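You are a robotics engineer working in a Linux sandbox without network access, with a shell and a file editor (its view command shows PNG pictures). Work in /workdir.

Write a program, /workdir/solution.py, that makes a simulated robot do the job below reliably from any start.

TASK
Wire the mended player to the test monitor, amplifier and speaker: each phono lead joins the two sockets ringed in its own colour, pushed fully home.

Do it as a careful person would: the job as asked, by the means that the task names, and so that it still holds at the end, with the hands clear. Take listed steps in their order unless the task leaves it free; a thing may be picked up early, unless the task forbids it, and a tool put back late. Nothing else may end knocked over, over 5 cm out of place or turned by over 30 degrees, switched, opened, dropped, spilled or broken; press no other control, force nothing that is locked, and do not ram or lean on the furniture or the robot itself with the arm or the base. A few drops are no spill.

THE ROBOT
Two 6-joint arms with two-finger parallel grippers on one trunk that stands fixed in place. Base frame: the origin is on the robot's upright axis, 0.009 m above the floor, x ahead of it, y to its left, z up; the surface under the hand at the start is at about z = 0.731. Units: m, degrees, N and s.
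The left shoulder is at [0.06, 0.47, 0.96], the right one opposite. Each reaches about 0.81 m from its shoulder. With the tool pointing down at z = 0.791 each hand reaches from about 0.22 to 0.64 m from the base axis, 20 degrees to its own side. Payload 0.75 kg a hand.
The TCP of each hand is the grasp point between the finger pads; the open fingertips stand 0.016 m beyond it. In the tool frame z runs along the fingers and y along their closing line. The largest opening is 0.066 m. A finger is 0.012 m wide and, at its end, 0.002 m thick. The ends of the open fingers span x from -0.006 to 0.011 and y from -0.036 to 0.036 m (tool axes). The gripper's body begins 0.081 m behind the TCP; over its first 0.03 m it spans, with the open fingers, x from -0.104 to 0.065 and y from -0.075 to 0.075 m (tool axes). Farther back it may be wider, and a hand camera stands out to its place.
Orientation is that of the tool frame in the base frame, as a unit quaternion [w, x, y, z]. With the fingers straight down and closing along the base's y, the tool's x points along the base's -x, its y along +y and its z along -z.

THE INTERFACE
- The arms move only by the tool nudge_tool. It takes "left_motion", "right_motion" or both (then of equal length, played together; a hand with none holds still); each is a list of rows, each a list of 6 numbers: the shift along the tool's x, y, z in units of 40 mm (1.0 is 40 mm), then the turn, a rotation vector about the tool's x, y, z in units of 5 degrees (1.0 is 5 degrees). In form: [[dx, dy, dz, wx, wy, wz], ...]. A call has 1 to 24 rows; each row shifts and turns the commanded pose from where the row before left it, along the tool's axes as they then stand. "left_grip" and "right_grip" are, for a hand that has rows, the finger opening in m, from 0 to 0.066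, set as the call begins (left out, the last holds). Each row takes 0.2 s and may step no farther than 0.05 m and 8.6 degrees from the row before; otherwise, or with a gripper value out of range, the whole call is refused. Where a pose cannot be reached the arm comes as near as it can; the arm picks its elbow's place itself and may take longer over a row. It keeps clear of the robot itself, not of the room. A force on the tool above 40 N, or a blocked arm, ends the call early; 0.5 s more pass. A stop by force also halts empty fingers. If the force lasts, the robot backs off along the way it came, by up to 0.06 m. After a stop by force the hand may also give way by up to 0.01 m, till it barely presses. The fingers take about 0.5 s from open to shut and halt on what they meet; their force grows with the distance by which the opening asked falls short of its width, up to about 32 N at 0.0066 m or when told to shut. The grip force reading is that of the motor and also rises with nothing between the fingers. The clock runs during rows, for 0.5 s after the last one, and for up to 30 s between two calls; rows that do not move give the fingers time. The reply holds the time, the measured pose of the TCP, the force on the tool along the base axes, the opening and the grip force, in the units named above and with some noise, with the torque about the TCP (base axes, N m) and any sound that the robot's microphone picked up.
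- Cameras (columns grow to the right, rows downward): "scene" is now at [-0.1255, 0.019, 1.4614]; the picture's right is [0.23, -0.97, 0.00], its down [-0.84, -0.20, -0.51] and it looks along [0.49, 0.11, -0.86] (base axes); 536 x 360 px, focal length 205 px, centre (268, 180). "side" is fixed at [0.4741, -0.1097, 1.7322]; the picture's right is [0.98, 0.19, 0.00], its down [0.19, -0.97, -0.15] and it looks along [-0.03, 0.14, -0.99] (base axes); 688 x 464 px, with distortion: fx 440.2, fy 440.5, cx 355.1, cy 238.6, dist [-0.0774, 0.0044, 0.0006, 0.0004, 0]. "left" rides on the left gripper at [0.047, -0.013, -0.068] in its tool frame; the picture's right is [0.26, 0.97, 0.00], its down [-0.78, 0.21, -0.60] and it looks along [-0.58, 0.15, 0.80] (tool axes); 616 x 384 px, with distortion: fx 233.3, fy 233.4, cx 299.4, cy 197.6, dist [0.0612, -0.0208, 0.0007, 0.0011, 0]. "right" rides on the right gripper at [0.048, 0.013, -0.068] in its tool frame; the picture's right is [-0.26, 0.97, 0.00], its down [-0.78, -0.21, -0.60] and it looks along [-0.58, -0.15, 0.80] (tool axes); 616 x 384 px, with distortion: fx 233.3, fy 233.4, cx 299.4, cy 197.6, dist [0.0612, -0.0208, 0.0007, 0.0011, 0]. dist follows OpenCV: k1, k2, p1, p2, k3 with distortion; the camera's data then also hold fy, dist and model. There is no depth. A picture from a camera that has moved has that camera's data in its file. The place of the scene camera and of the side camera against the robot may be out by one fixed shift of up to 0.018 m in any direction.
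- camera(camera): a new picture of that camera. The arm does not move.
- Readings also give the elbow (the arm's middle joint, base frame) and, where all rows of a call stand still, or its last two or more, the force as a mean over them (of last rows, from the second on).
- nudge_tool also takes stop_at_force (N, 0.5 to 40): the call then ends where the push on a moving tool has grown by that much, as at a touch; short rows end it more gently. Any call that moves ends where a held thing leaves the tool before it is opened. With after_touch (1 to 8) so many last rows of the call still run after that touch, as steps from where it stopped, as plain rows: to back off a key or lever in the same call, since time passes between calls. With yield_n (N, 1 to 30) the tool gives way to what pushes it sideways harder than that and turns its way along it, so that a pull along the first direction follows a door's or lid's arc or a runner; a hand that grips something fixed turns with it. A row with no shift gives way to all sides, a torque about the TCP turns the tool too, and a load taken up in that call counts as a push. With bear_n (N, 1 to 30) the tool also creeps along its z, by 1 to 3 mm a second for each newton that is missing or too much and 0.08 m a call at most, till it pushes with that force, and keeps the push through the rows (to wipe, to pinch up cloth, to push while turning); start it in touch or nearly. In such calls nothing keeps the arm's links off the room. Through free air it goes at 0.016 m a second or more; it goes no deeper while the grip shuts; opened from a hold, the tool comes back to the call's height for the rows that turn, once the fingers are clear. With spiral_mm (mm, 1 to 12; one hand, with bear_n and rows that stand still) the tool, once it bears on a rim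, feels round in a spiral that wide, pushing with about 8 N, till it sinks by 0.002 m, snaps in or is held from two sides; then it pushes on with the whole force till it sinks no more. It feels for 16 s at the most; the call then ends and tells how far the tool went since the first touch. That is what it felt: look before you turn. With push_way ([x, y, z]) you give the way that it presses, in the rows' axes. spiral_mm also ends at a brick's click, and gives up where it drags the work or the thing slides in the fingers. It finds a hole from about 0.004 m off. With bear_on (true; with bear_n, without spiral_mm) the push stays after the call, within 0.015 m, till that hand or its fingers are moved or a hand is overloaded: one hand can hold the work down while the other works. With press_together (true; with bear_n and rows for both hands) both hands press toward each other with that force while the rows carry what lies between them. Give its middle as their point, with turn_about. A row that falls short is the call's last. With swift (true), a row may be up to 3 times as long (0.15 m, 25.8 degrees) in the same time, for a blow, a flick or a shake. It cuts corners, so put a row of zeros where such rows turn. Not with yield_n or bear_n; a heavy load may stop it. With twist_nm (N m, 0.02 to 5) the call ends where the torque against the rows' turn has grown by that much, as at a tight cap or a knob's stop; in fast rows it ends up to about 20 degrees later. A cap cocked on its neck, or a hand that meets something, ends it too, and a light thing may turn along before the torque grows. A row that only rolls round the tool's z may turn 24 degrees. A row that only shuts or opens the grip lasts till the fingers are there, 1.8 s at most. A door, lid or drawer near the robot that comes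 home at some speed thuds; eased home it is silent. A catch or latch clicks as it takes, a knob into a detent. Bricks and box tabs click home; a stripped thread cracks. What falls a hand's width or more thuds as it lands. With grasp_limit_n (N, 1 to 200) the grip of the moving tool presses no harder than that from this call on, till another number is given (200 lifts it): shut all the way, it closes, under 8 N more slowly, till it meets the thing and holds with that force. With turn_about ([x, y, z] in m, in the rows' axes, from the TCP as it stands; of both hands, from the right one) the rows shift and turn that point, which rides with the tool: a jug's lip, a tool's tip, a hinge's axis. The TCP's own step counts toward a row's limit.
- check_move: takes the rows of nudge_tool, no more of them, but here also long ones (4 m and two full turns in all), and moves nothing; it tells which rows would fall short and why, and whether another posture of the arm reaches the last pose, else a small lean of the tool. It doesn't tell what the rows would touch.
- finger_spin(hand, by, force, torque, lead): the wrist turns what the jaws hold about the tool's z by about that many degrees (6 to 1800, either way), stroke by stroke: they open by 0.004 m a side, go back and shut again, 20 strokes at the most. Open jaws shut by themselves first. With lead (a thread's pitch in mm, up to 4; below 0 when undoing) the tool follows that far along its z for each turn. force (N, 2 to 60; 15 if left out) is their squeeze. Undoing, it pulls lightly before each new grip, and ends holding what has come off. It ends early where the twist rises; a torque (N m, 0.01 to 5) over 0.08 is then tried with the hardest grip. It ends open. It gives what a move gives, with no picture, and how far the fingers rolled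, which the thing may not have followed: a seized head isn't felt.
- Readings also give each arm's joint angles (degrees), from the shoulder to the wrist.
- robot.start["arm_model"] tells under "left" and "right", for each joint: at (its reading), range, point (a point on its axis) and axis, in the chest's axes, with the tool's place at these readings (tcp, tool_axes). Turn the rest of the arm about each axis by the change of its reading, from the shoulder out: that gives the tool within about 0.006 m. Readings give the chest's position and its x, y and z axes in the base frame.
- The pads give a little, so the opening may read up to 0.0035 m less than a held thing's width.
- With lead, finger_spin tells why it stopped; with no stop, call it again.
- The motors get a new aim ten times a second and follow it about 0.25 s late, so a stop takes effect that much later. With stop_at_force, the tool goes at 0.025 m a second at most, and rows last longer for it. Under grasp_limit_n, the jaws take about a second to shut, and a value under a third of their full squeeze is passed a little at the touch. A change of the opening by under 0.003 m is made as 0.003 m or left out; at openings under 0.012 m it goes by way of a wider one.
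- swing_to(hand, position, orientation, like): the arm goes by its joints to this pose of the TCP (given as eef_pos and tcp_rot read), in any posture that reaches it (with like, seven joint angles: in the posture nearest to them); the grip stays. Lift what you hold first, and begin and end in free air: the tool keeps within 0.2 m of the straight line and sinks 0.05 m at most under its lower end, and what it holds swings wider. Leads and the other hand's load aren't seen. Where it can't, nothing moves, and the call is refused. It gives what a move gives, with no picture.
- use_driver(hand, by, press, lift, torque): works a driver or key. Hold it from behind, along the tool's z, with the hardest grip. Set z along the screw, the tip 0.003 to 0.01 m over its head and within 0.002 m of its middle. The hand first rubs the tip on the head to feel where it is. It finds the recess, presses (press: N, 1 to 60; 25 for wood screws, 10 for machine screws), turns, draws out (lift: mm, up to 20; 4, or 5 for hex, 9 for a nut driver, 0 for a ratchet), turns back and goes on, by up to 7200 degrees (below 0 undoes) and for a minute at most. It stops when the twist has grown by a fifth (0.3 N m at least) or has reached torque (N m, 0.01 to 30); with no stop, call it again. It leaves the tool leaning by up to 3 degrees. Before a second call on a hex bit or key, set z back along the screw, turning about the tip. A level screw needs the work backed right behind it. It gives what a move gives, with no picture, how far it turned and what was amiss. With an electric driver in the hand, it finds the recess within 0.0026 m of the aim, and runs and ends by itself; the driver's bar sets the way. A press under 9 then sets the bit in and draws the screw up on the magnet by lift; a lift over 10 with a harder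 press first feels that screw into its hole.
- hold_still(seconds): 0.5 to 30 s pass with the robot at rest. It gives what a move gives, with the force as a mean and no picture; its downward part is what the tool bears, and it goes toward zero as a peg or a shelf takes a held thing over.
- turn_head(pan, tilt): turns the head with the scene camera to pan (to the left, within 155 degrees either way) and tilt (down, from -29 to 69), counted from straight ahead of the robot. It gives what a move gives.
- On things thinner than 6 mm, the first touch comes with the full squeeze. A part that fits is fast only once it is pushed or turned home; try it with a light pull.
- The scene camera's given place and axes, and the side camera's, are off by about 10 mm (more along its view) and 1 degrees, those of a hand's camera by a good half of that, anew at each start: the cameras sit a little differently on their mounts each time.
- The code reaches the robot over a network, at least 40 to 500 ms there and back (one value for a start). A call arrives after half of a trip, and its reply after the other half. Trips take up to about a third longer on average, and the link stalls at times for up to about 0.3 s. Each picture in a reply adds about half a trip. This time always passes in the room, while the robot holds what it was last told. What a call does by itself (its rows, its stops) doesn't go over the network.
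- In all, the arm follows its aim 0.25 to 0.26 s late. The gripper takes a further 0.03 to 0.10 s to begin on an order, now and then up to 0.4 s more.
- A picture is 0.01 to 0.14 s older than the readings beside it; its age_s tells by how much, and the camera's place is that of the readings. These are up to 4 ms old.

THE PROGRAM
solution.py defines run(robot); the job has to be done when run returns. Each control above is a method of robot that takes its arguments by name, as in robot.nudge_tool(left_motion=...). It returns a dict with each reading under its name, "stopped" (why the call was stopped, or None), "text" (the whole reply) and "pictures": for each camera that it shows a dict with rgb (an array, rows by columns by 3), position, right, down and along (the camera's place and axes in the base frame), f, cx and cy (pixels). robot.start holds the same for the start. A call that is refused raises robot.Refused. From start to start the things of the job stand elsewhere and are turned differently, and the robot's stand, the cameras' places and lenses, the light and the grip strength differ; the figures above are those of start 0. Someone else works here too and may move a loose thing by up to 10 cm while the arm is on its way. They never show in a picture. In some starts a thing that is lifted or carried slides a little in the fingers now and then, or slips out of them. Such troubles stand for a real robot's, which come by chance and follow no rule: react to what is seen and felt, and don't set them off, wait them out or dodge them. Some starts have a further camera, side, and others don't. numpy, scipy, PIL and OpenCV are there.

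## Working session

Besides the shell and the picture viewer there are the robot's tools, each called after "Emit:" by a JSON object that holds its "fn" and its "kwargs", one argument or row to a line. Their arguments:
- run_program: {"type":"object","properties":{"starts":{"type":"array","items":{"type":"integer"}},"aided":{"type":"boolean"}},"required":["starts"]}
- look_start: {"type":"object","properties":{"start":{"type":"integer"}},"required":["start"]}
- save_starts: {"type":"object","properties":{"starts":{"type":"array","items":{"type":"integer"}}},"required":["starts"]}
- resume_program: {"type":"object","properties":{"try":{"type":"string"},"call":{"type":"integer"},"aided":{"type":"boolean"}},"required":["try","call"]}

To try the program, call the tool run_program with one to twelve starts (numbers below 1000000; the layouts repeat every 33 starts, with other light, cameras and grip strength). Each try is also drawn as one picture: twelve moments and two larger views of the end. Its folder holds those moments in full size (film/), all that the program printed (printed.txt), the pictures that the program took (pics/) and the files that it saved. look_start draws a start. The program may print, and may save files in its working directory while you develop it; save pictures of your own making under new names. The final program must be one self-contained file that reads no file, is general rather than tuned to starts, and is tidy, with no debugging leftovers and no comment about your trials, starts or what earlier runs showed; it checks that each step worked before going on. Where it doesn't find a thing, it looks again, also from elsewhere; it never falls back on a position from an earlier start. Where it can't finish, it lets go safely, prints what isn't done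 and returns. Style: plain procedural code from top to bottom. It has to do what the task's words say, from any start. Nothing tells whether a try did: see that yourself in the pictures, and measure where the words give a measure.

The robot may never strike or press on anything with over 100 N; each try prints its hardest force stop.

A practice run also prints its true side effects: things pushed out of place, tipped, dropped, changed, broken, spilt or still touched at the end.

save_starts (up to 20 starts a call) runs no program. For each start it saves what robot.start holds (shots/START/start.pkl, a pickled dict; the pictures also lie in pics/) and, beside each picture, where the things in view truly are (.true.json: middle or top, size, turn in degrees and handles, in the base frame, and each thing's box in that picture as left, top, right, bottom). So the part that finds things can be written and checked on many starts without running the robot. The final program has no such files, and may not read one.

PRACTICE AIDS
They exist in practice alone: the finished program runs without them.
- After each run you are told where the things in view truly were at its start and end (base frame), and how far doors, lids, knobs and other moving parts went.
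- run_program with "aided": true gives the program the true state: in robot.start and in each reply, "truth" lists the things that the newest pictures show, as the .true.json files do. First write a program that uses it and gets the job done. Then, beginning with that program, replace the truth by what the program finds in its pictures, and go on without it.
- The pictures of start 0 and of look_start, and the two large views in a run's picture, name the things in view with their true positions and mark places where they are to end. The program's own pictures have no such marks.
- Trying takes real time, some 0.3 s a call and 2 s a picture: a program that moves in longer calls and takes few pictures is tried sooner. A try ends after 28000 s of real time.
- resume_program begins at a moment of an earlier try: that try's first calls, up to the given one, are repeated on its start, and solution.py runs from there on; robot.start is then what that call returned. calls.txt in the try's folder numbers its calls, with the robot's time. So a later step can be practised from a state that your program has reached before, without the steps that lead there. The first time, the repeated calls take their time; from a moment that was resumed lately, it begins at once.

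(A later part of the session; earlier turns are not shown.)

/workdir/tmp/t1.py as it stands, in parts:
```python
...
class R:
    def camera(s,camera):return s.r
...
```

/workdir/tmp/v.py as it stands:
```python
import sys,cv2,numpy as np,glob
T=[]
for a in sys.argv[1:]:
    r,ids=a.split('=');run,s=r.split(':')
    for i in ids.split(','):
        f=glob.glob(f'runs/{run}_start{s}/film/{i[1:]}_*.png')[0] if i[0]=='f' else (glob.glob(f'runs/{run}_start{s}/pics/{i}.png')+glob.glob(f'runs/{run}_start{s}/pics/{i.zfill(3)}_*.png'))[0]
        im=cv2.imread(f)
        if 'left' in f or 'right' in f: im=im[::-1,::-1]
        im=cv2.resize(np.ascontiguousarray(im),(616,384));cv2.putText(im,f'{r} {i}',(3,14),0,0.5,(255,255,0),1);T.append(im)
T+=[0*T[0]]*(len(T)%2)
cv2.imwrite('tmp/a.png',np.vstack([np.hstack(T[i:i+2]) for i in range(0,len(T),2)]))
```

View /workdir/tmp/a.png

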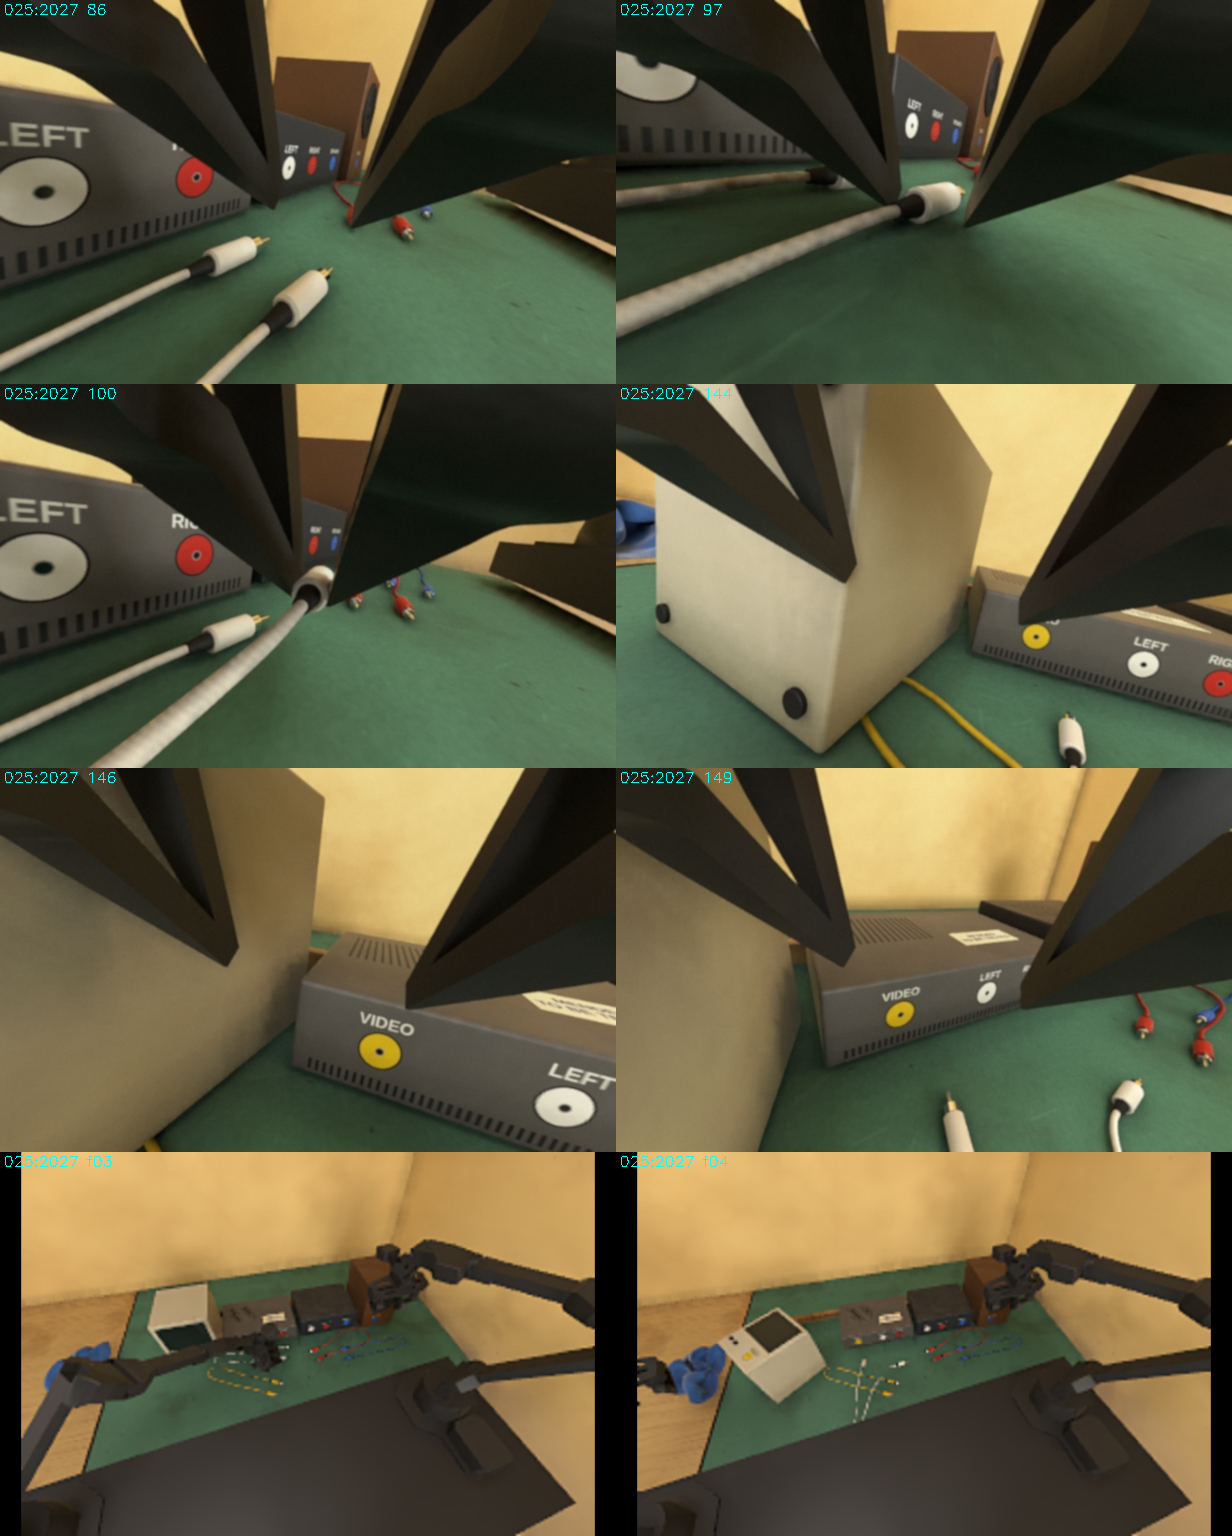

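```bash
cd /workdir && cat dev/x_draw.py; cat dev/x_watch.py; cat > solution.py <<'EOF'
def run(robot):
    r = robot.start
    print({k: r[k] for k in r if k.startswith("left")})
    for cam in ("scene", "side", "left"):
        r = robot.camera(camera=cam)
EOF
for s in 14 80 113; do for f in runs/0{17,19,20,24}_start$s/printed.txt; do [ -f $f ] && { echo $f; grep -E "DRAW| draw |FAILED draw" $f | sed -E 's/ q\[[^]]*\]//g; s/ +/ /g' | awk '/DRAW/{print; next} {gsub(/[][]/," "); printf "%s:%d ", $3, $6} END{print ""}' | cut -c1-400; }; done; done
```

```text
# ---- experiment: watch the draws, then stop
def WATCH(robot, hand, tag=''):
    r = robot.camera(camera='scene'); T = r.get('truth') or []
    S = TRUTH.setdefault('first', {})
    out = []
    for t in T:
        k = [n for n in DEVICE_NAMES if n in t['name']]
        if k:
            now = np.r_[np.array(t['centre']) * 1000, t['yaw'], t['tilt']]
            d = now - S.setdefault(k[0], now)
            if abs(d).max() > 1.5: out.append('%s%s' % (k[0][:3], d.round().astype(int).tolist()))
        elif TRUTH.get('colour', '?') + ' phono plug' == t['name']:
            out.append('P%s' % (np.array(t['centre']) * 1000).round().astype(int).tolist())
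    DEBUG('  W', tag, 'tcp', (tool_pose(hand)[0] * 1000).round().astype(int).tolist(), 'lag', lag(hand) * 1000, 'F', ARM[hand]['force'], *out)
_drive = drive
def drive(robot, hand, *a, **k):
    ok = _drive(robot, hand, *a, **k)
    if TRUTH.get('watch'): WATCH(robot, hand)
    return ok
_dj = do_job
def do_job(robot, plugs, pick, target):
    if target:
        WATCH(robot, pick['hand'], 'END'); raise RuntimeError('done')
    TRUTH['colour'] = pick['plug']['colour']
    WATCH(robot, pick['hand'], 'START'); DEBUG(' entry', pick['plug']['entry'] * 1000, pick['plug']['run'], BENCH['devices'].ravel() * np.tile([1000, 1000, 57.3], 4))
    _dj(robot, plugs, pick, target)
_do = draw_out
def draw_out(robot, hand, plug):
    TRUTH['watch'] = True; WATCH(robot, hand)
    r = _do(robot, hand, plug)
    TRUTH['watch'] = False
    return r


# ---- experiment: watch the draws, then stop
def WATCH(robot, hand, tag=''):
    r = robot.camera(camera='scene'); T = r.get('truth') or []
    S = TRUTH.setdefault('first', {})
    out = []
    for t in T:
        k = [n for n in DEVICE_NAMES if n in t['name']]
        if k:
            now = np.r_[np.array(t['centre']) * 1000, t['yaw'], t['tilt']]
            d = now - S.setdefault(k[0], now)
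            if abs(d).max() > 1.5: out.append('%s%s' % (k[0][:3], d.round().astype(int).tolist()))
        elif TRUTH.get('colour', '?') + ' phono plug' == t['name']:
            out.append('P%s' % (np.array(t['centre']) * 1000).round().astype(int).tolist())
    DEBUG('  W', tag, 'tcp', (tool_pose(hand)[0] * 1000).round().astype(int).tolist(), 'lag', lag(hand) * 1000, 'F', ARM[hand]['force'], *out)
_drive = drive
def drive(robot, hand, *a, **k):
    ok = _drive(robot, hand, *a, **k)
    if TRUTH.get('watch'): WATCH(robot, hand)
    return ok
_dj = do_job
def do_job(robot, plugs, pick, target):
    if target:
        return _dj(robot, plugs, pick, target)
    TRUTH['colour'] = pick['plug']['colour']
    WATCH(robot, pick['hand'], 'START'); DEBUG(' entry', pick['plug']['entry'] * 1000, pick['plug']['run'], BENCH['devices'].ravel() * np.tile([1000, 1000, 57.3], 4))
    _dj(robot, plugs, pick, target)
_do = draw_out
def draw_out(robot, hand, plug):
    TRUTH['watch'] = True; WATCH(robot, hand)
    r = _do(robot, hand, plug)
    TRUTH['watch'] = False
    return r
runs/019_start80/printed.txt
[45] ===== left 43/20/0 c0.3 ('white', [412.0, -11.0], -103) -> DRAW
0.18:1 0.2:2 0.22:5 0.24:4 0.26:6 0.28:13 0.3:16 0.32:16 0.34:18 0.36:1 0.38:0 0.4:1 [108] ===== right -20/20/0 c0.3 ('red', [408.0, -134.0], 102) -> DRAW
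0.18:0 0.2:-1 0.22:-1 0.24:-1 0.26:-1 
runs/024_start113/printed.txt
[65] ===== left 43/20/0 c0.3 ('white', [411.0, -11.0], -103) -> DRAW
0.18:0 0.2:1 0.22:2 0.24:4 0.26:3 0.28:12 0.3:22 0.32:14 0.34:16 0.36:18 0.38:0 0.4:0 0.42:-1 [146] ===== right -20/20/0 c0.3 ('red', [408.0, -134.0], 102) -> DRAW
0.18:0 0.2:0 0.22:-2 0.24:-1 0.26:-1 
```

Emit:
{"fn": "resume_program", "kwargs": {
  "try": "025_start2027",
  "call": 91,
  "aided": true
}}

```text
start 2027: the program ran to its end; ended at 216 s after 3 calls; force stops 0; side effects: tv monitor tipped; white phono a is still touched; picture: runs/026_start2027/film.png
truly, at the start (base frame, m): yellow phono lead middle [0.372, 0.06, 0.752]; yellow phono plug middle [0.275, -0.04, 0.755], turned -36.0 degrees; yellow phono plug middle [0.311, -0.065, 0.755], turned -39.0 degrees; white phono lead middle [0.454, 0.016, 0.752]; white phono plug middle [0.401, -0.113, 0.755], turned 167.0 degrees; white phono plug middle [0.443, -0.123, 0.755], turned 167.0 degrees; red phono lead middle [0.4, -0.368, 0.752]; red phono plug middle [0.354, -0.24, 0.755], turned -168.0 degrees; red phono plug middle [0.397, -0.231, 0.755], turned -158.0 degrees; blue phono lead middle [0.336, -0.468, 0.752]; blue phono plug middle [0.323, -0.33, 0.755], turned 177.0 degrees; blue phono plug middle [0.367, -0.332, 0.755], turned 177.0 degrees; test amplifier middle [0.557, -0.323, 0.793], turned -95.0 degrees; test speaker middle [0.525, -0.513, 0.851], turned -94.0 degrees; test monitor middle [0.576, 0.163, 0.846], turned -95.0 degrees; mended player middle [0.58, -0.069, 0.784], turned -95.0 degrees
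truly, at the end (base frame, m): yellow phono lead middle [0.372, 0.06, 0.752]; yellow phono plug middle [0.275, -0.04, 0.755], turned -36.0 degrees; yellow phono plug middle [0.311, -0.065, 0.755], turned -39.0 degrees; white phono lead middle [0.478, 0.055, 0.949]; white phono plug middle [0.37, 0.12, 1.134], turned -59.0 degrees; white phono plug middle [0.472, -0.038, 0.772], turned 151.0 degrees; red phono lead middle [0.4, -0.368, 0.752]; red phono plug middle [0.354, -0.24, 0.755], turned -168.0 degrees; red phono plug middle [0.397, -0.231, 0.755], turned -158.0 degrees; blue phono lead middle [0.336, -0.468, 0.752]; blue phono plug middle [0.323, -0.33, 0.755], turned 177.0 degrees; blue phono plug middle [0.367, -0.332, 0.755], turned 177.0 degrees; test speaker middle [0.525, -0.513, 0.851], turned -94.0 degrees; test amplifier middle [0.557, -0.323, 0.793], turned -95.0 degrees; test monitor middle [0.648, 0.149, 0.865], turned -94.0 degrees
{'left_eef_pos': [0.3634, 0.1278, 1.1434], 'left_tcp_rot': [0.333, 0.389, 0.848, -0.134], 'left_force': [0.5, -0.2, -5.2], 'left_mean force': [2.72, -0.21, -6.3], 'left_wrist_torque': [0.04, -0.11, 0.0], 'left_gripper_width': 0.0109, 'left_grip_force': 32.2, 'left_joint angles': [49.2, -6.5, 0.0, 91.3, -2.2, 53.3, 0.5], 'left_elbow': [0.0761, 0.4512, 1.2651], "left joints allow a turn about the tool's z of": [170.0, -170.0]}
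```

```bash
cd /workdir && cp solution_025.py /tmp/keep.py; ls runs/026_start2027/pics runs/026_start2027/film; rm -f tmp/a.png; python3 tmp/v.py 026:2027=$(ls runs/026_start2027/pics | grep png | grep -v "^000" | sed 's/.png//' | tr '\n' ',')f09,f10,f11; grep -h -A12 "test monitor" runs/026_start2027/pics/*scene.true.json | head -30
```

```text
runs/026_start2027/film:
00_0s.png
01_11s.png
02_31s.png
03_46s.png
04_59s.png
05_84s.png
06_99s.png
07_134s.png
08_153s.png
09_173s.png
10_206s.png
11_216s.png

runs/026_start2027/pics:
117_scene.json
117_scene.png
118_side.json
118_side.png
119_left.json
119_left.pnggrep: runs/026_start2027/pics/*scene.true.json: No such file or directory
```

View /workdir/tmp/a.png

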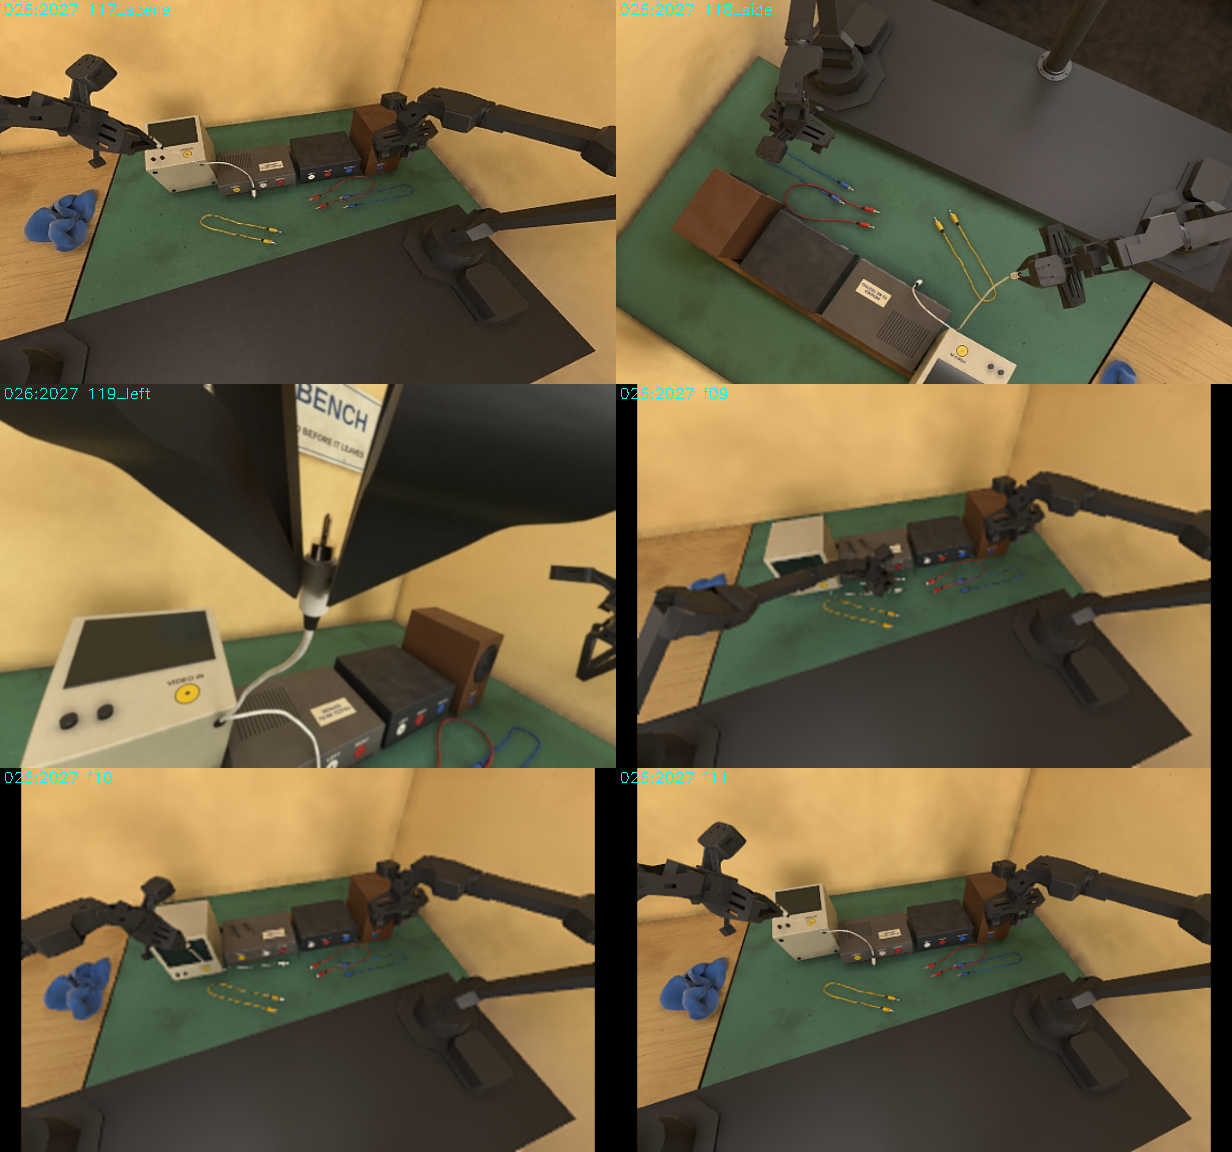

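```bash
cd /workdir && cp solution_025.py solution.py && grep -E "  W |DRAW|entry" runs/024_start113/printed.txt | sed -E 's/ q\[[^]]*\]//g; s/ +/ /g' | cut -c1-190 | head -22; cat > tmp/e4.py <<'EOF'
import glob,re,numpy as np
rows={}
for f in sorted(glob.glob('/workdir/runs/0[12][0-9]_start*/printed.txt')):
    run,s=re.search(r'(\d+)_start(\d+)',f).groups()
    if int(run)<17: continue
    cur=None
    for l in open(f):
        if 'DRAW' in l:
            cur=[run,s,re.search(r"\('(\w+)', \[([^]]*)\]",l).group(1)[0],[],0];rows.setdefault(int(s)%33,[]).append(cur)
        m=re.search(r' draw ([\d.]+) \[([^]]*)\]',l)
        if m: cur[3].append(round(float(m.group(2).split()[2])))
        if '  W ' in l and cur:
            for m in re.finditer(r'(mon|pla|amp|spe)\[([^]]*)\]',l):
                v=list(map(int,m.group(2).split(',')))
                if abs(v[4])>abs(cur[4] if cur[4]==0 else cur[4][1]): cur[4]=(m.group(1),v[4])
for L in sorted(rows):
    for c in rows[L]: print(L,c[0]+':'+c[1],c[2],' '.join(map(str,c[3])),c[4] or '')
EOF
python3 tmp/e4.py
```

```text
[65] W START tcp [297, 400, 1000] lag [ 2.7 -0.2 0.2] F [4.5 0.3 1.1] P[410, -13, 749] P[452, -23, 749]
[65] entry [493.9 215.8 745.9] 0.26 [ 497.4 271. -2.9 499.3 38.8 -5. 476.7 -215. -5.1 446.7 -406.4 -3.9]
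[65] ===== left 43/20/0 c0.3 ('white', [411.0, -11.0], -103) -> DRAW
[82] W tcp [409, 1, 800] lag [ 1.4 -0.2 4.9] F [ 5.2 -5.3 -5.5] P[411, -12, 790] P[453, -23, 749]
[85] W tcp [426, 221, 900] lag [2. 0.5 1.4] F [-6.1 1.9 -0.2] P[432, 217, 886] P[454, -23, 749]
[87] W tcp [421, 222, 921] lag [ 2.2 -0.4 0.5] F [ 6. -2.1 -2.1] P[428, 218, 907] P[454, -24, 749]
[89] W tcp [417, 222, 939] lag [2.4 0.5 1.7] F [ 6.4 -4.3 -1.7] P[424, 217, 925] P[454, -24, 749]
[91] W tcp [412, 224, 957] lag [ 2.3 -1.1 2.9] F [ 7.4 -4.3 -2. ] P[420, 218, 944] P[454, -24, 749]
[93] W tcp [409, 224, 976] lag [ 1.7 -1. 4.3] F [ 3.4 -1.8 -6.3] P[416, 219, 964] P[454, -24, 749]
[95] W tcp [404, 225, 996] lag [ 1.4 -1.7 3.6] F [ 2.4 -0.1 -6.2] P[412, 220, 986] P[454, -24, 749]
[97] W tcp [400, 228, 1007] lag [ 1.5 -4.2 12.3] F [ 5.4 -0.7 -11.6] P[407, 223, 997] P[454, -24, 749]
[99] W tcp [395, 232, 1016] lag [ 1.8 -7.8 22.8] F [ 6.6 -2.2 -18.5] P[403, 227, 1005] P[458, -15, 749] mon[-4, 5, 0, -4, 0]
[101] W tcp [391, 230, 1043] lag [ 0.8 -5.3 14.9] F [ 5.1 -2. -13.8] P[399, 224, 1033] P[468, -1, 749] mon[-5, 4, 0, -3, 0]
[103] W tcp [386, 230, 1061] lag [ 1.6 -4.5 16.1] F [ 3.5 -0.3 -14. ] P[394, 224, 1052] P[476, 5, 750] mon[-3, -1, 0, 0, 0]
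[105] W tcp [382, 230, 1079] lag [ 0.9 -4.4 18.2] F [ 4.3 -2.5 -15.1] P[390, 224, 1070] P[482, 11, 749] mon[-1, -5, 0, 2, 0]
[107] W tcp [377, 227, 1116] lag [ 1.5 -1.6 0.4] F [ 0.8 1.2 -3.3] P[386, 221, 1108] P[480, 15, 749] mon[1, -8, 0, 4, 0]
[109] W tcp [373, 229, 1136] lag [ 1.7 -2.4 -0.2] F [ 0.4 -0.4 -3.5] P[381, 222, 1128] P[480, 13, 751] mon[1, -8, 0, 4, 0]
[111] W tcp [367, 229, 1157] lag [ 2.7 -2.7 -1.3] F [ 1. -0.7 -2.1] P[376, 222, 1149] P[479, 12, 752] mon[1, -8, 0, 4, 0]
[113] W tcp [386, 226, 1075] lag [ 2. -0.5 2.6] F [ 1.1 -0.4 2.6] P[394, 220, 1065] P[481, 15, 749] mon[1, -8, 0, 4, 0]
[146] W START tcp [349, -239, 891] lag [ 0.9 -0.8 -1.1] F [ 3.5 3.1 -0.8] P[363, -141, 749] P[406, -132, 749] mon[1, -8, 0, 4, 0]
[146] entry [ 458.3 -324.1 746. ] 0.2 [ 498.9 256.7 -0.2 499.3 38.8 -5. 476.7 -215. -5.1 446.7 -406.4 -3.9]
[146] ===== right -20/20/0 c0.3 ('red', [408.0, -134.0], 102) -> DRAW
2 017:35 w 2 1 1 4 5 5 10 1 1 1 
2 020:68 w 2 3 3 3 6 6 10 0 1 1 
3 019:69 w 1 2 2 0 0 1 1 0 0 
4 017:37 r 2 1 2 5 7 10 10 1 0 1 
4 017:37 w 7 13 14 13 14 15 15 17 22 27 30 11 25 -1 -1 -2 
4 020:70 r 1 0 2 4 4 9 12 8 0 0 -1 
4 020:70 w 8 14 14 16 13 16 17 18 24 28 30 15 25 -1 0 0 
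6 017:39 w  
6 020:72 w 4 6 11 14 12 11 9 8 2 3 2 
7 017:7 w 10 18 17 19 19 20 19 19 20 30 34 36 4 12 12 0 -1 -1 
7 020:73 w 12 16 16 17 19 18 18 19 20 30 33 33 4 10 12 13 0 -2 -1 
8 017:41 w 3 3 3 3 2 3 2 2 1 
8 020:74 w 4 3 3 2 3 3 3 2 3 
11 017:44 y 5 8 7 13 12 15 14 14 13 15 15 10 10 11 1 0 0 
11 020:77 y 7 9 7 10 13 14 16 15 16 16 15 14 13 12 7 1 0 2 
11 022:1034 y 5 9 7 13 12 14 16 15 16 15 10 13 10 12 0 1 0 ('pla', 2)
11 022:11 y 5 6 6 9 8 13 15 12 12 12 13 12 10 9 0 -1 -2 ('pla', 2)
11 024:1034 y 4 4 6 13 11 12 16 15 16 16 17 19 14 16 17 5 6 9 0 ('pla', 4)
11 024:110 y 6 9 11 10 12 14 16 15 15 17 12 14 10 9 1 1 1 0 1 4 ('pla', 3)
11 024:143 y 7 8 10 11 10 14 15 16 15 18 12 9 11 12 8 2 0 0 0 3 ('pla', 3)
13 017:13 r 16 16 20 10 17 16 8 8 8 7 8 7 7 6 7 6 6 4 
13 017:13 b -1 -1 -2 -4 -2 -1 -1 -1 -1 
13 020:79 r 7 12 11 10 11 3 0 2 
13 022:1003 r 10 12 10 7 0 2 2 ('spe', 90)
13 022:13 r 14 15 17 6 13 8 5 6 5 ('spe', 7)
13 022:79 r 10 12 13 7 2 2 3 ('spe', 90)
13 023:1003 r  
13 023:112 r  
13 023:13 r  
13 023:145 r  
13 023:178 r  
13 023:211 r  
13 023:46 r  
13 023:79 r  
13 024:1003 r 2 4 6 4 8 11 14 11 12 14 18 15 15 16 18 18 0 0 -2 0 
13 024:112 r 2 4 6 6 8 9 10 11 10 13 19 18 16 17 18 19 1 1 0 -1 
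13 024:112 b 1 2 0 1 0 0 0 1 1 
13 024:79 r 4 5 9 9 11 9 12 12 12 14 19 19 16 18 16 20 1 2 2 -1 
13 024:79 b 3 2 3 1 0 2 2 2 
14 019:80 w 2 2 6 5 6 14 16 17 18 1 1 1 
14 019:80 r 0 -1 -2 -2 -1 
14 024:113 w 0 2 3 4 4 12 23 15 16 18 0 0 -1 
14 024:113 r 0 -1 -2 -1 -2 
16 019:82 w 1 -1 1 4 9 10 10 8 0 0 1 
21 017:54 r 9 10 12 14 17 20 20 22 -2 -1 0 
21 020:87 r 7 10 10 13 16 19 18 0 -1 -1 
21 024:120 r 10 12 13 15 19 21 20 22 1 0 0 ('amp', 14)
22 019:88 w 3 2 4 2 2 2 2 2 2 
24 020:90 w 1 0 0 0 5 8 8 0 1 0 
26 017:26 b 4 5 5 2 8 4 6 14 15 18 17 18 18 19 18 18 2 2 1 
26 020:92 b 3 3 4 4 6 6 7 12 14 15 15 15 16 16 17 16 2 1 -2 
26 022:92 b 3 4 6 3 8 8 12 15 14 15 15 17 13 18 16 16 1 1 1 
26 024:125 b 5 8 11 11 2 2 1 
26 024:92 b 4 7 11 1 1 1 
29 017:29 r 1 1 4 7 9 12 14 14 16 16 16 18 19 19 17 20 1 0 -1 
29 024:128 r 3 3 6 8 11 12 11 15 17 17 16 18 17 18 20 19 1 1 1 2 
31 017:64 r 4 7 13 12 14 12 13 13 12 10 2 2 1 
31 020:97 r 2 4 6 7 5 8 7 8 10 6 0 -1 
31 024:1021 r 7 11 10 15 22 20 18 18 18 18 15 2 1 2 
```

```bash
cd /workdir && cat tmp/d5.py; cat dev/debug.py; cat dev/mk.sh; sed -n 1,285p dev/p2_vision.py
```

```text
exec(open('dev/load.py').read())
import multiprocessing as mp
def f(r):
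    E=load(r);ids=sorted(E)
    L=open('runs/'+r.replace(':','_start')+'/printed.txt').read().split('\n')
    num=lambda l:int(l[1:].split(']')[0])
    hi=num([l for l in L if '=====' in l][0]);lo=num([l for l in L if '] right ' in l][-1])
    ids=[i for i in ids if lo<i<=hi];st=E[ids[-1]]
    views=[use(E[i],st) for i in ids];follow_devices(views)
    wanted=collections.Counter(SOCKET_COLOUR)
    S=sorted([p for v in views for p in find_plugs(v,wanted)],key=lambda p:p['doubt']);P=distinct(S,wanted);top=top_view(views)
    for p in P:p['entry'],p['run']=cord_entry(top,p);p['risky']=p['entry'] is not None and beside_speaker(p['entry'])
    out=''
    for c in COLOURS:
        Q=sorted([p for p in P if p['colour']==c],key=lambda p:p['centre'][0])
        if any(p['entry'] is not None for p in Q):
            out+=' '+c
            for p in Q:
                if p['entry'] is None:out+=' -';continue
                A=[((p['entry']-[x,y,0])@about('z',w))[1] for x,y,w in BENCH['devices']];k=np.argmin(abs(np.array(A))-DEVICE_WIDTH/2)
                out+=' %s%+d/%d(spk%+d)run%d'%(DEVICE_NAMES[k][:3],A[k]*1000,DEVICE_WIDTH[k]*500,A[3]*1000,p['run']*1000)
    d=choose_draw(P)
    return 'L%d %s n%d%s -> %s'%(int(r.split(':')[1])%33,r,len(P),out,d and (d['plug']['colour'],'front' if d['plug']['centre'][0]<=min(p['centre'][0] for p in P if p['colour']==d['plug']['colour']) else 'rear',round(d['cost'],1)))
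with mp.Pool(6) as p:
    for l in p.map(f,sys.argv[1:]):print(l)


# ---- dev-only logging
import time as _tm, pickle as _pk, traceback as _tb
np.set_printoptions(precision=1, suppress=True, linewidth=200)
LOG = []; TRUTH = {}; NCALL = [0]
def DEBUG(*a): print('[%d]' % NCALL[0], *[round(float(x), 3) if isinstance(x, (float, np.floating)) else x for x in a])
def KEEP(kind, **k):
    import copy
    LOG.append(dict(kind=kind, call=NCALL[0], arm=copy.deepcopy(ARM), bench=copy.deepcopy({a: b for a, b in BENCH.items() if a not in ('clutter',)}), truth=TRUTH.get('all'), **k))
_V = [0]
def VARIANT():
    _V[0] += 1; return 27
def SEAT(socket):
    T = TRUTH.get('all') or []
    d = [t for t in T if DEVICE_NAMES[SOCKET_DEVICE[socket]] in t['name']]
    if not d: return ''
    F = plug_frame(direction(np.radians(d[0]['yaw'] + 90)))
    P = [((np.array(t['centre']) - d[0]['centre']) @ F.T - [-[.1014, .105, .105, .1045][SOCKET_DEVICE[socket]], SOCKET_OFFSET[socket], 0.036 - d[0]['size'][2] / 2], t['tilt']) for t in T if t['name'] == SOCKET_COLOUR[socket] + ' phono plug']
    if not P: return ''
    p = min(P, key=lambda p: length(p[0]))
    return 'TRUE %s tilt %d' % (p[0] * 1000, p[1])
class _R:
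    def __init__(s, r): s._r = r; s.start = r.start; s.Refused = r.Refused
    def __getattr__(s, n):
        f = getattr(s._r, n)
        def g(**k):
            r = f(**k); NCALL[0] += 1
            if NCALL[0] > 1900: raise RuntimeError('too long')
            if n == 'camera':
                TRUTH['all'] = r.get('truth'); TRUTH['raw'] = r['pictures'][k['camera']]['rgb']
            else:
                extra = [l for l in r['text'].split('\n') if l and not l.startswith(('left_', 'right_', 'chest', 'head', 't:', 'left joints allow', 'right joints allow', 'stops so far'))]
                if r.get('stopped') or extra: DEBUG('  !!', r.get('stopped'), extra)
            return r
        return g
_tp = take_picture
def take_picture(robot, hand):
    v = _tp(robot, hand); v['id'] = NCALL[0]
    KEEP('view', view={k: x for k, x in v.items() if k != 'rgb'}, scale=float(v['rgb'].mean() / TRUTH['raw'].mean()))
    return v
_run = run
def run(robot):
    try: _run(_R(robot))
    except Exception: print(_tb.format_exc())
    DEBUG('cpu', _tm.process_time()); KEEP('end'); _pk.dump(LOG, open('log.pkl', 'wb')); print(' ' * 3000)
def describe(o): return "%s %s/%s/%s c%.1f q%s" % (o["hand"], o["lean"], o.get("turn"), o["roll"], o["cost"], np.degrees(o["joints"]).round().astype(int)), o.get("socket") if "socket" in o else (o["plug"]["colour"], (o["plug"]["centre"][:2] * 1000).round().tolist(), round(heading_of(o["plug"]["axis"]) * 57.3))
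#!/bin/sh
# mk.sh -> solution.py with logging
cd /workdir; cat dev/p[0-9]*.py dev/debug.py "$@" > solution.py; python3 -c "import ast;ast.parse(open('solution.py').read())"


# ---------------------------------------------------------------- pictures

# The bench from left to right: each device's place along the row, its width and its height.
DEVICE_NAMES = ("monitor", "player", "amplifier", "speaker")
DEVICE_PLACE = np.array([0.235, 0.0, -0.255, -0.450])
DEVICE_WIDTH = np.array([0.170, 0.260, 0.220, 0.130])
DEVICE_HEIGHT = np.array([0.193, 0.069, 0.087, 0.203])
COLOURS = ("yellow", "white", "red", "blue")
# The sockets: colour, device and distance to the left of the middle of its front.
SOCKETS = range(8)
SOCKET_COLOUR = ("yellow", "yellow", "white", "red", "white", "red", "blue", "blue")
SOCKET_DEVICE = np.array([0, 1, 1, 1, 2, 2, 2, 3])
SOCKET_OFFSET = np.array([-0.035, 0.075, -0.015, -0.075, 0.070, 0.010, -0.070, 0.010])
SOCKET_HEIGHT, RING_RADIUS = 0.037, 0.0115
BENCH = {}


def take_picture(robot, hand):
    """A hand camera's picture, scaled to the brightness of the mat, with the arm's readings."""
    arm = ARM[hand]
    picture = robot.camera(camera=hand)["pictures"][hand]
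    rgb = picture["rgb"].astype(np.float32)
    red, green, blue = cv2.split(rgb)
    mat = (green > 1.15 * red) & (green > 0.95 * blue) & (green > 45)
    axes = picture_axes(picture) @ arm["given_mount"][1].T
    return dict(hand=hand, joints=arm["joints"], opening=arm["opening"], axes=axes,
                tcp=picture["position"] - axes @ arm["given_mount"][0],
                rgb=rgb / np.median(green[mat] if mat.mean() > 0.02 else green),
                lens=np.array([[picture["f"], 0, picture["cx"]],
                               [0, picture.get("fy", picture["f"]), picture["cy"]], [0, 0, 1.0]]),
                distortion=np.array(picture.get("dist", np.zeros(5)), float))


def picture_axes(picture):
    return from_rotvec(to_rotvec(np.c_[picture["right"], picture["down"], picture["along"]]))


def camera_pose(view):
    """The true position and axes of the camera that took this picture."""
    arm = ARM[view["hand"]]
    tcp, axes = corrected(view["hand"], arm["errors"], view["joints"], view["tcp"], view["axes"])
    return tcp + axes @ arm["mount"][0], axes @ arm["mount"][1]


def pixels(view, camera, points):
    """Where points appear to a camera whose position and axes are given in the same frame."""
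    x, y, z = np.moveaxis((points - camera[0]) @ camera[1], -1, 0)
    x, y = x / np.maximum(z, 1e-3), y / np.maximum(z, 1e-3)
    k1, k2, p1, p2, k3 = view["distortion"]
    r2 = np.minimum(x * x + y * y, 3)
    gain = 1 + r2 * (k1 + r2 * (k2 + r2 * k3)) + np.clip(2 * p1 * y + 2 * p2 * x, -0.1, 0.1)
    return np.stack([x * gain + p2 * r2, y * gain + p1 * r2], -1) @ view["lens"][:2, :2] + view["lens"][:2, 2]


def rays(view, points):
    """Lines of sight through these pixels, in the camera's axes."""
    flat = cv2.undistortPointsIter(points[:, None], view["lens"], view["distortion"], None, None, (3, 20, 1e-6))
    return np.c_[flat[:, 0], np.ones(len(points))]


def sample(image, points):
    return cv2.remap(image, points.astype(np.float32), None, cv2.INTER_LINEAR, borderMode=cv2.BORDER_REPLICATE)


def strength(rgb, colour):
    """How strongly each pixel shows this colour: about 1 on a well-lit plug or ring, 0 on the mat."""
    red, green, blue = cv2.split(cv2.GaussianBlur(rgb, (0, 0), 0.7))
    if colour == "yellow":
        return np.minimum(red, 1.15 * green) - 1.5 * blue
    if colour == "red":
        return red - 1.6 * np.maximum(green, blue)
    if colour == "blue":
        return 1.5 * (blue - 0.5 * red - 0.7 * green)
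    grey = np.minimum(np.minimum(red, green), 1.25 * blue)
    return 0.6 * (grey - 2 * np.maximum(green - red, 0) - 0.7 * np.maximum(red - 1.35 * blue, 0)) - 0.15


def find_edges(image, points, normals, reach):
    """The steepest fall (or change of colour) along each normal: its place and its steepness."""
    steps = np.arange(-reach, reach + 0.01, 0.25)
    fall = -np.diff(sample(image, points[:, None] + normals[:, None] * steps[:, None]), axis=1)
    if fall.ndim == 3:
        fall = length(fall)
    near_peak = abs(np.arange(fall.shape[1]) - fall.argmax(1)[:, None]) < 10
    weights = np.maximum(fall - 0.4 * fall.max(1)[:, None], 1e-9) * near_peak
    return points + normals * (weights @ (steps[1:] - 0.125) / weights.sum(1))[:, None], 4 * fall.max(1)


# ------------------------------------------- the cameras against the fingers

def finger_outline(opening):
    """Points on the fingertips' outline in the tool frame, and the outline's direction there."""
    edges = (([-0.001, 0, 0.016], [0.369, -0.103, 1], np.linspace(-0.035, -0.002, 14)),
             ([-0.001, 0, 0.016], [1, 0, 0], np.linspace(0.0015, 0.008, 8)),
             ([0.0086, 0.0018, 0.016], [0.21, 0.427, -1], np.linspace(0.002, 0.022, 12)))
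    points = np.vstack([corner + np.outer(run, way) for corner, way, run in edges]) + [0, opening / 2, 0]
    ways = np.vstack([np.tile(way, (len(run), 1)) for _, way, run in edges])
    return np.vstack([points, points * [1, -1, 1]]), np.vstack([ways, ways * [-1, 1, -1]])


def fit_mount(hand, views):
    """Find where the camera really sits on the hand from the outline of the black fingers."""
    view, (position, axes) = views[0], ARM[hand]["given_mount"]
    image = cv2.GaussianBlur(np.mean([np.minimum(v["rgb"][..., 1], 1) for v in views], 0), (0, 0), 0.8)
    points, ways = finger_outline(view["opening"])

    def mount(change):
        return position + change[:3], from_rotvec(change[3:]) @ axes

    normals = unit(pixels(view, (position, axes), points + 1e-4 * ways) - pixels(view, (position, axes), points))
    normals = normals[:, ::-1] * [1, -1]
    shifts = np.array(list(itertools.product(np.arange(-0.015, 0.0151, 0.0015), repeat=3)))
    outlines = pixels(view, (position, axes), points - shifts[:, None])
    contrast = (sample(image, outlines + 4 * normals) - sample(image, outlines - 4 * normals)).mean(1)
    change = np.r_[shifts[np.argmax(contrast - 100 * length(shifts) ** 2)], 0, 0, 0]
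    for reach in (6, 4, 3, 3):
        found, _ = find_edges(-image, pixels(view, mount(change), points), normals, reach)
        change = least_squares(
            lambda x: np.r_[((pixels(view, mount(x), points) - found) * normals).sum(1), x[3:] / 0.01],
            change, loss="cauchy", f_scale=reach / 6, x_scale="jac").x
    ARM[hand]["mount"] = mount(change)


# ------------------------------------------------------------- the sockets

def ellipse_points(ellipse):
    """Points round an OpenCV ellipse, their normals and the matrix that maps it to the unit circle."""
    turn = np.linspace(0, 2 * np.pi, 48, endpoint=False)
    circle = np.c_[np.cos(turn), np.sin(turn)]
    shape = about("z", np.radians(ellipse[2]))[:2, :2] * np.array(ellipse[1]) / 2
    return ellipse[0] + circle @ shape.T, unit(circle @ np.linalg.inv(shape)), np.linalg.inv(shape)


def ring_outline(image, contour):
    """The exact outline of a blob if it is an ellipse with a dark middle."""
    if len(contour) < 20 or cv2.contourArea(contour, True) > -30:
        return None
    ellipse = cv2.fitEllipse(contour)
    short, long = sorted(ellipse[1])
    if not (short > 6 and long < 150 and abs(4 * cv2.contourArea(contour) / (np.pi * short * long) - 1) < 0.05):
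        return None
    found, _ = find_edges(image, *ellipse_points(ellipse)[:2], 3)
    ellipse = cv2.fitEllipse(found.astype(np.float32))
    points, _, to_circle = ellipse_points(ellipse)
    spokes = found - ellipse[0]
    scatter = np.std(length(spokes) * (1 - 1 / length(spokes @ to_circle.T)))
    middle, band = sample(image, ellipse[0] + np.multiply.outer([0, 0.6], spokes))
    return points[::4] if scatter < 0.13 + 0.003 * long and middle[0] < 0.9 * np.percentile(band, 30) else None


def find_rings(view):
    """The coloured socket rings in a picture, as lines of sight to their outlines."""
    if "rings" in view:
        return view["rings"]
    rings = view["rings"] = []
    readings = {key: view[key] for key in ("hand", "joints", "tcp", "axes")}
    for colour in COLOURS:
        image, middles = strength(view["rgb"], colour), []
        for level in (0.9, 0.65, 0.45, 0.3, 0.2, 0.12):
            for contour in cv2.findContours(np.uint8(image > level), cv2.RETR_LIST, cv2.CHAIN_APPROX_NONE)[0]:
                outline = ring_outline(image, contour)
                if outline is not None and all(length(outline.mean(0) - middle) > 5 for middle in middles):
                    middles.append(outline.mean(0))
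                    rings.append(dict(colour=colour, view=readings, rays=rays(view, outline)))
    return rings


def ring_position(ring):
    """A ring's rough place, from its direction and apparent size."""
    position, axes = camera_pose(ring["view"])
    sights = unit(ring["rays"])
    spread = np.sqrt(2 * np.linalg.eigvalsh(np.cov(sights.T, bias=True))[-1])
    return position + axes @ unit(sights.mean(0)) * RING_RADIUS / spread


def ring_misfit(position, axes, sights, centre, yaw):
    """How far lines of sight pass from the outline of upright rings, in milliradians."""
    normal = np.stack([np.cos(yaw), np.sin(yaw), 0 * yaw], -1)[..., None, :]
    sights = sights @ np.swapaxes(axes, -1, -2)
    toward = (centre - position)[..., None, :]
    facing = np.maximum((sights * normal).sum(-1, keepdims=True), 0.02)
    depth = (toward * normal).sum(-1, keepdims=True) / facing
    spokes = depth * sights - toward
    slope = (unit(spokes) - normal * (unit(spokes) * sights).sum(-1, keepdims=True) / facing) @ axes[..., :2]
    return 1000 * (length(spokes) - RING_RADIUS) / length(slope * depth)


def ring_pose(ring):
    """A ring's place and its socket's heading, or None if it is too far off or not at the height of the sockets."""
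    eye, axes = camera_pose(ring["view"])
    x = least_squares(lambda x: ring_misfit(eye, axes, ring["rays"], x[:3], x[3]),
                      np.r_[ring_position(ring), BENCH["row"][2]], x_scale="jac", max_nfev=20).x
    place = eye + (x[:3] - eye) * (BENCH["height"] - eye[2]) / (x[2] - eye[2])
    sound = length(place - eye) < 0.25 and length(place - x[:3]) < 0.02 and abs(x[3] - BENCH["row"][2]) < 0.9
    return (place, x[3]) if sound else None


def socket_places(devices, height):
    x, y, yaw = devices[SOCKET_DEVICE].T
    return np.c_[x - SOCKET_OFFSET * np.sin(yaw), y + SOCKET_OFFSET * np.cos(yaw), np.full(len(x), height)]


def socket_pose(socket):
    """The middle of a socket's ring, and the heading along which a plug goes in."""
    return socket_places(BENCH["devices"], BENCH["height"])[socket], BENCH["devices"][SOCKET_DEVICE[socket], 2]


def device_pose(socket, place, yaw):
    """Where a device stands if its socket has this pose."""
    return np.r_[place[:2] + SOCKET_OFFSET[socket] * np.array([np.sin(yaw), -np.cos(yaw)]), yaw]


def match_rings(rings, places, tolerance):
    """Pairs of a ring and the socket of its colour that lies within the tolerance."""
    pairs = []
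    for ring in rings:
        distances = length(places - ring_position(ring)) + (np.array(SOCKET_COLOUR) != ring["colour"])
        if distances.min() < tolerance:
            pairs.append((ring, distances.argmin()))
    return pairs


def guess_bench(rings):
    """Place a straight row of devices where it explains the most rings. False if they show too few sockets."""
    row = np.c_[np.zeros(4), DEVICE_PLACE, np.zeros(4)]
    guesses = [(row + (ring_position(ring) - place) * [1, 1, 0], ring_position(ring)[2])
               for ring in rings for place, colour in zip(socket_places(row, 0), SOCKET_COLOUR)
               if colour == ring["colour"]]
    best = max(guesses, default=None, key=lambda guess: sum(
        len(match_rings(rings, socket_places(*guess), tolerance)) for tolerance in (0.04, 0.07)))
    if not best or len({socket for _, socket in match_rings(rings, socket_places(*best), 0.08)}) < 5:
        return False
    BENCH["devices"], BENCH["height"] = best
    return True


def calibrate(rings, tolerance):
    """Fit the devices' places and both arms' joint offsets to all the rings seen. Gives the matches."""
    pairs = match_rings(rings, socket_places(BENCH["devices"], BENCH["height"]), tolerance)
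    seen = {hand: [np.array(column) for column in zip(*[
        (ring["view"]["joints"], ring["view"]["tcp"], ring["view"]["axes"], ring["rays"], socket)
        for ring, socket in pairs if ring["view"]["hand"] == hand])] for hand in HANDS}
    arm_spread = np.r_[np.radians([1, 0.6, 0.6, 2.5, 2.5, 2.5]), 0.004, 0.004, 0.002, 0.01, 0.01, 0.01]
    row_spread = np.array([[0.02, 0.02, 0.15], [1, 1, 1], [0.002, 0.002, 0.005], [0.02, 0.02, 0.15]])

    def misfit(x, exact):
        devices, arms = x[:12].reshape(4, 3), x[13:].reshape(2, -1)
        in_row = (devices - devices[1]) @ about("z", devices[1, 2]) - np.outer(DEVICE_PLACE, [0, 1, 0])
        # The readings are about right with the tool pointing down, so their shift makes up for the wrist's offset.
        parts = [(arms - np.outer(WRIST_TO_TCP * arms[:, 4], np.eye(12)[6])) / arm_spread, in_row / row_spread]
        for hand, arm in zip(HANDS, arms):
            if seen[hand]:
                joints, tcp, axes, sights, sockets = seen[hand]
                tcp, axes = corrected(hand, arm, joints, tcp, axes)
                position, axes = tcp + axes @ ARM[hand]["mount"][0], axes @ ARM[hand]["mount"][1]
                centres = socket_places(devices, x[12])[sockets]
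                if exact:
                    parts.append(ring_misfit(position, axes, sights, centres, devices[SOCKET_DEVICE[sockets], 2]) / 4)
                else:
                    parts.append(200 * (unit((centres - position)[:, None] @ axes)[:, 0] - unit(sights.mean(1))))
        return np.concatenate([part.ravel() for part in parts])

    x = np.concatenate([BENCH["devices"].ravel(), [BENCH["height"]]] + [ARM[hand]["errors"] for hand in HANDS])
    for exact, loss, scale in ((False, "soft_l1", 2), (True, "soft_l1", 2), (True, "cauchy", 0.7)):
        x = least_squares(misfit, x, args=(exact,), loss=loss, f_scale=scale, x_scale="jac", max_nfev=30).x
    BENCH.update(devices=x[:12].reshape(4, 3), row=x[3:6].copy(), height=x[12], table=x[12] - SOCKET_HEIGHT)
    for hand, arm in zip(HANDS, x[13:].reshape(2, -1)):
        ARM[hand]["errors"] = arm
    DEBUG("calibrate", len(rings), len(pairs), np.sqrt(np.mean(misfit(x, True)[36:] ** 2)))
    return pairs


def follow_devices(views):
    """Note where a device has been shifted or turned, from the rings of its empty sockets."""
    places, poses = socket_places(BENCH["devices"], BENCH["height"]), collections.defaultdict(list)
    for ring, socket in match_rings([ring for view in views for ring in find_rings(view)], places, 0.08):
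        pose = ring_pose(ring)
        if pose and socket not in BENCH["filled"]:
            poses[SOCKET_DEVICE[socket]].append(device_pose(socket, *pose))
    for device, seen in poses.items():
        if length((np.median(seen, 0) - BENCH["devices"][device]) * [1, 1, 0.15]) > 0.007:
            DEBUG("device", device, (np.median(seen, 0) - BENCH["devices"][device]) * [1000, 1000, 57.3], len(seen))
            BENCH["devices"][device] = np.median(seen, 0)
```

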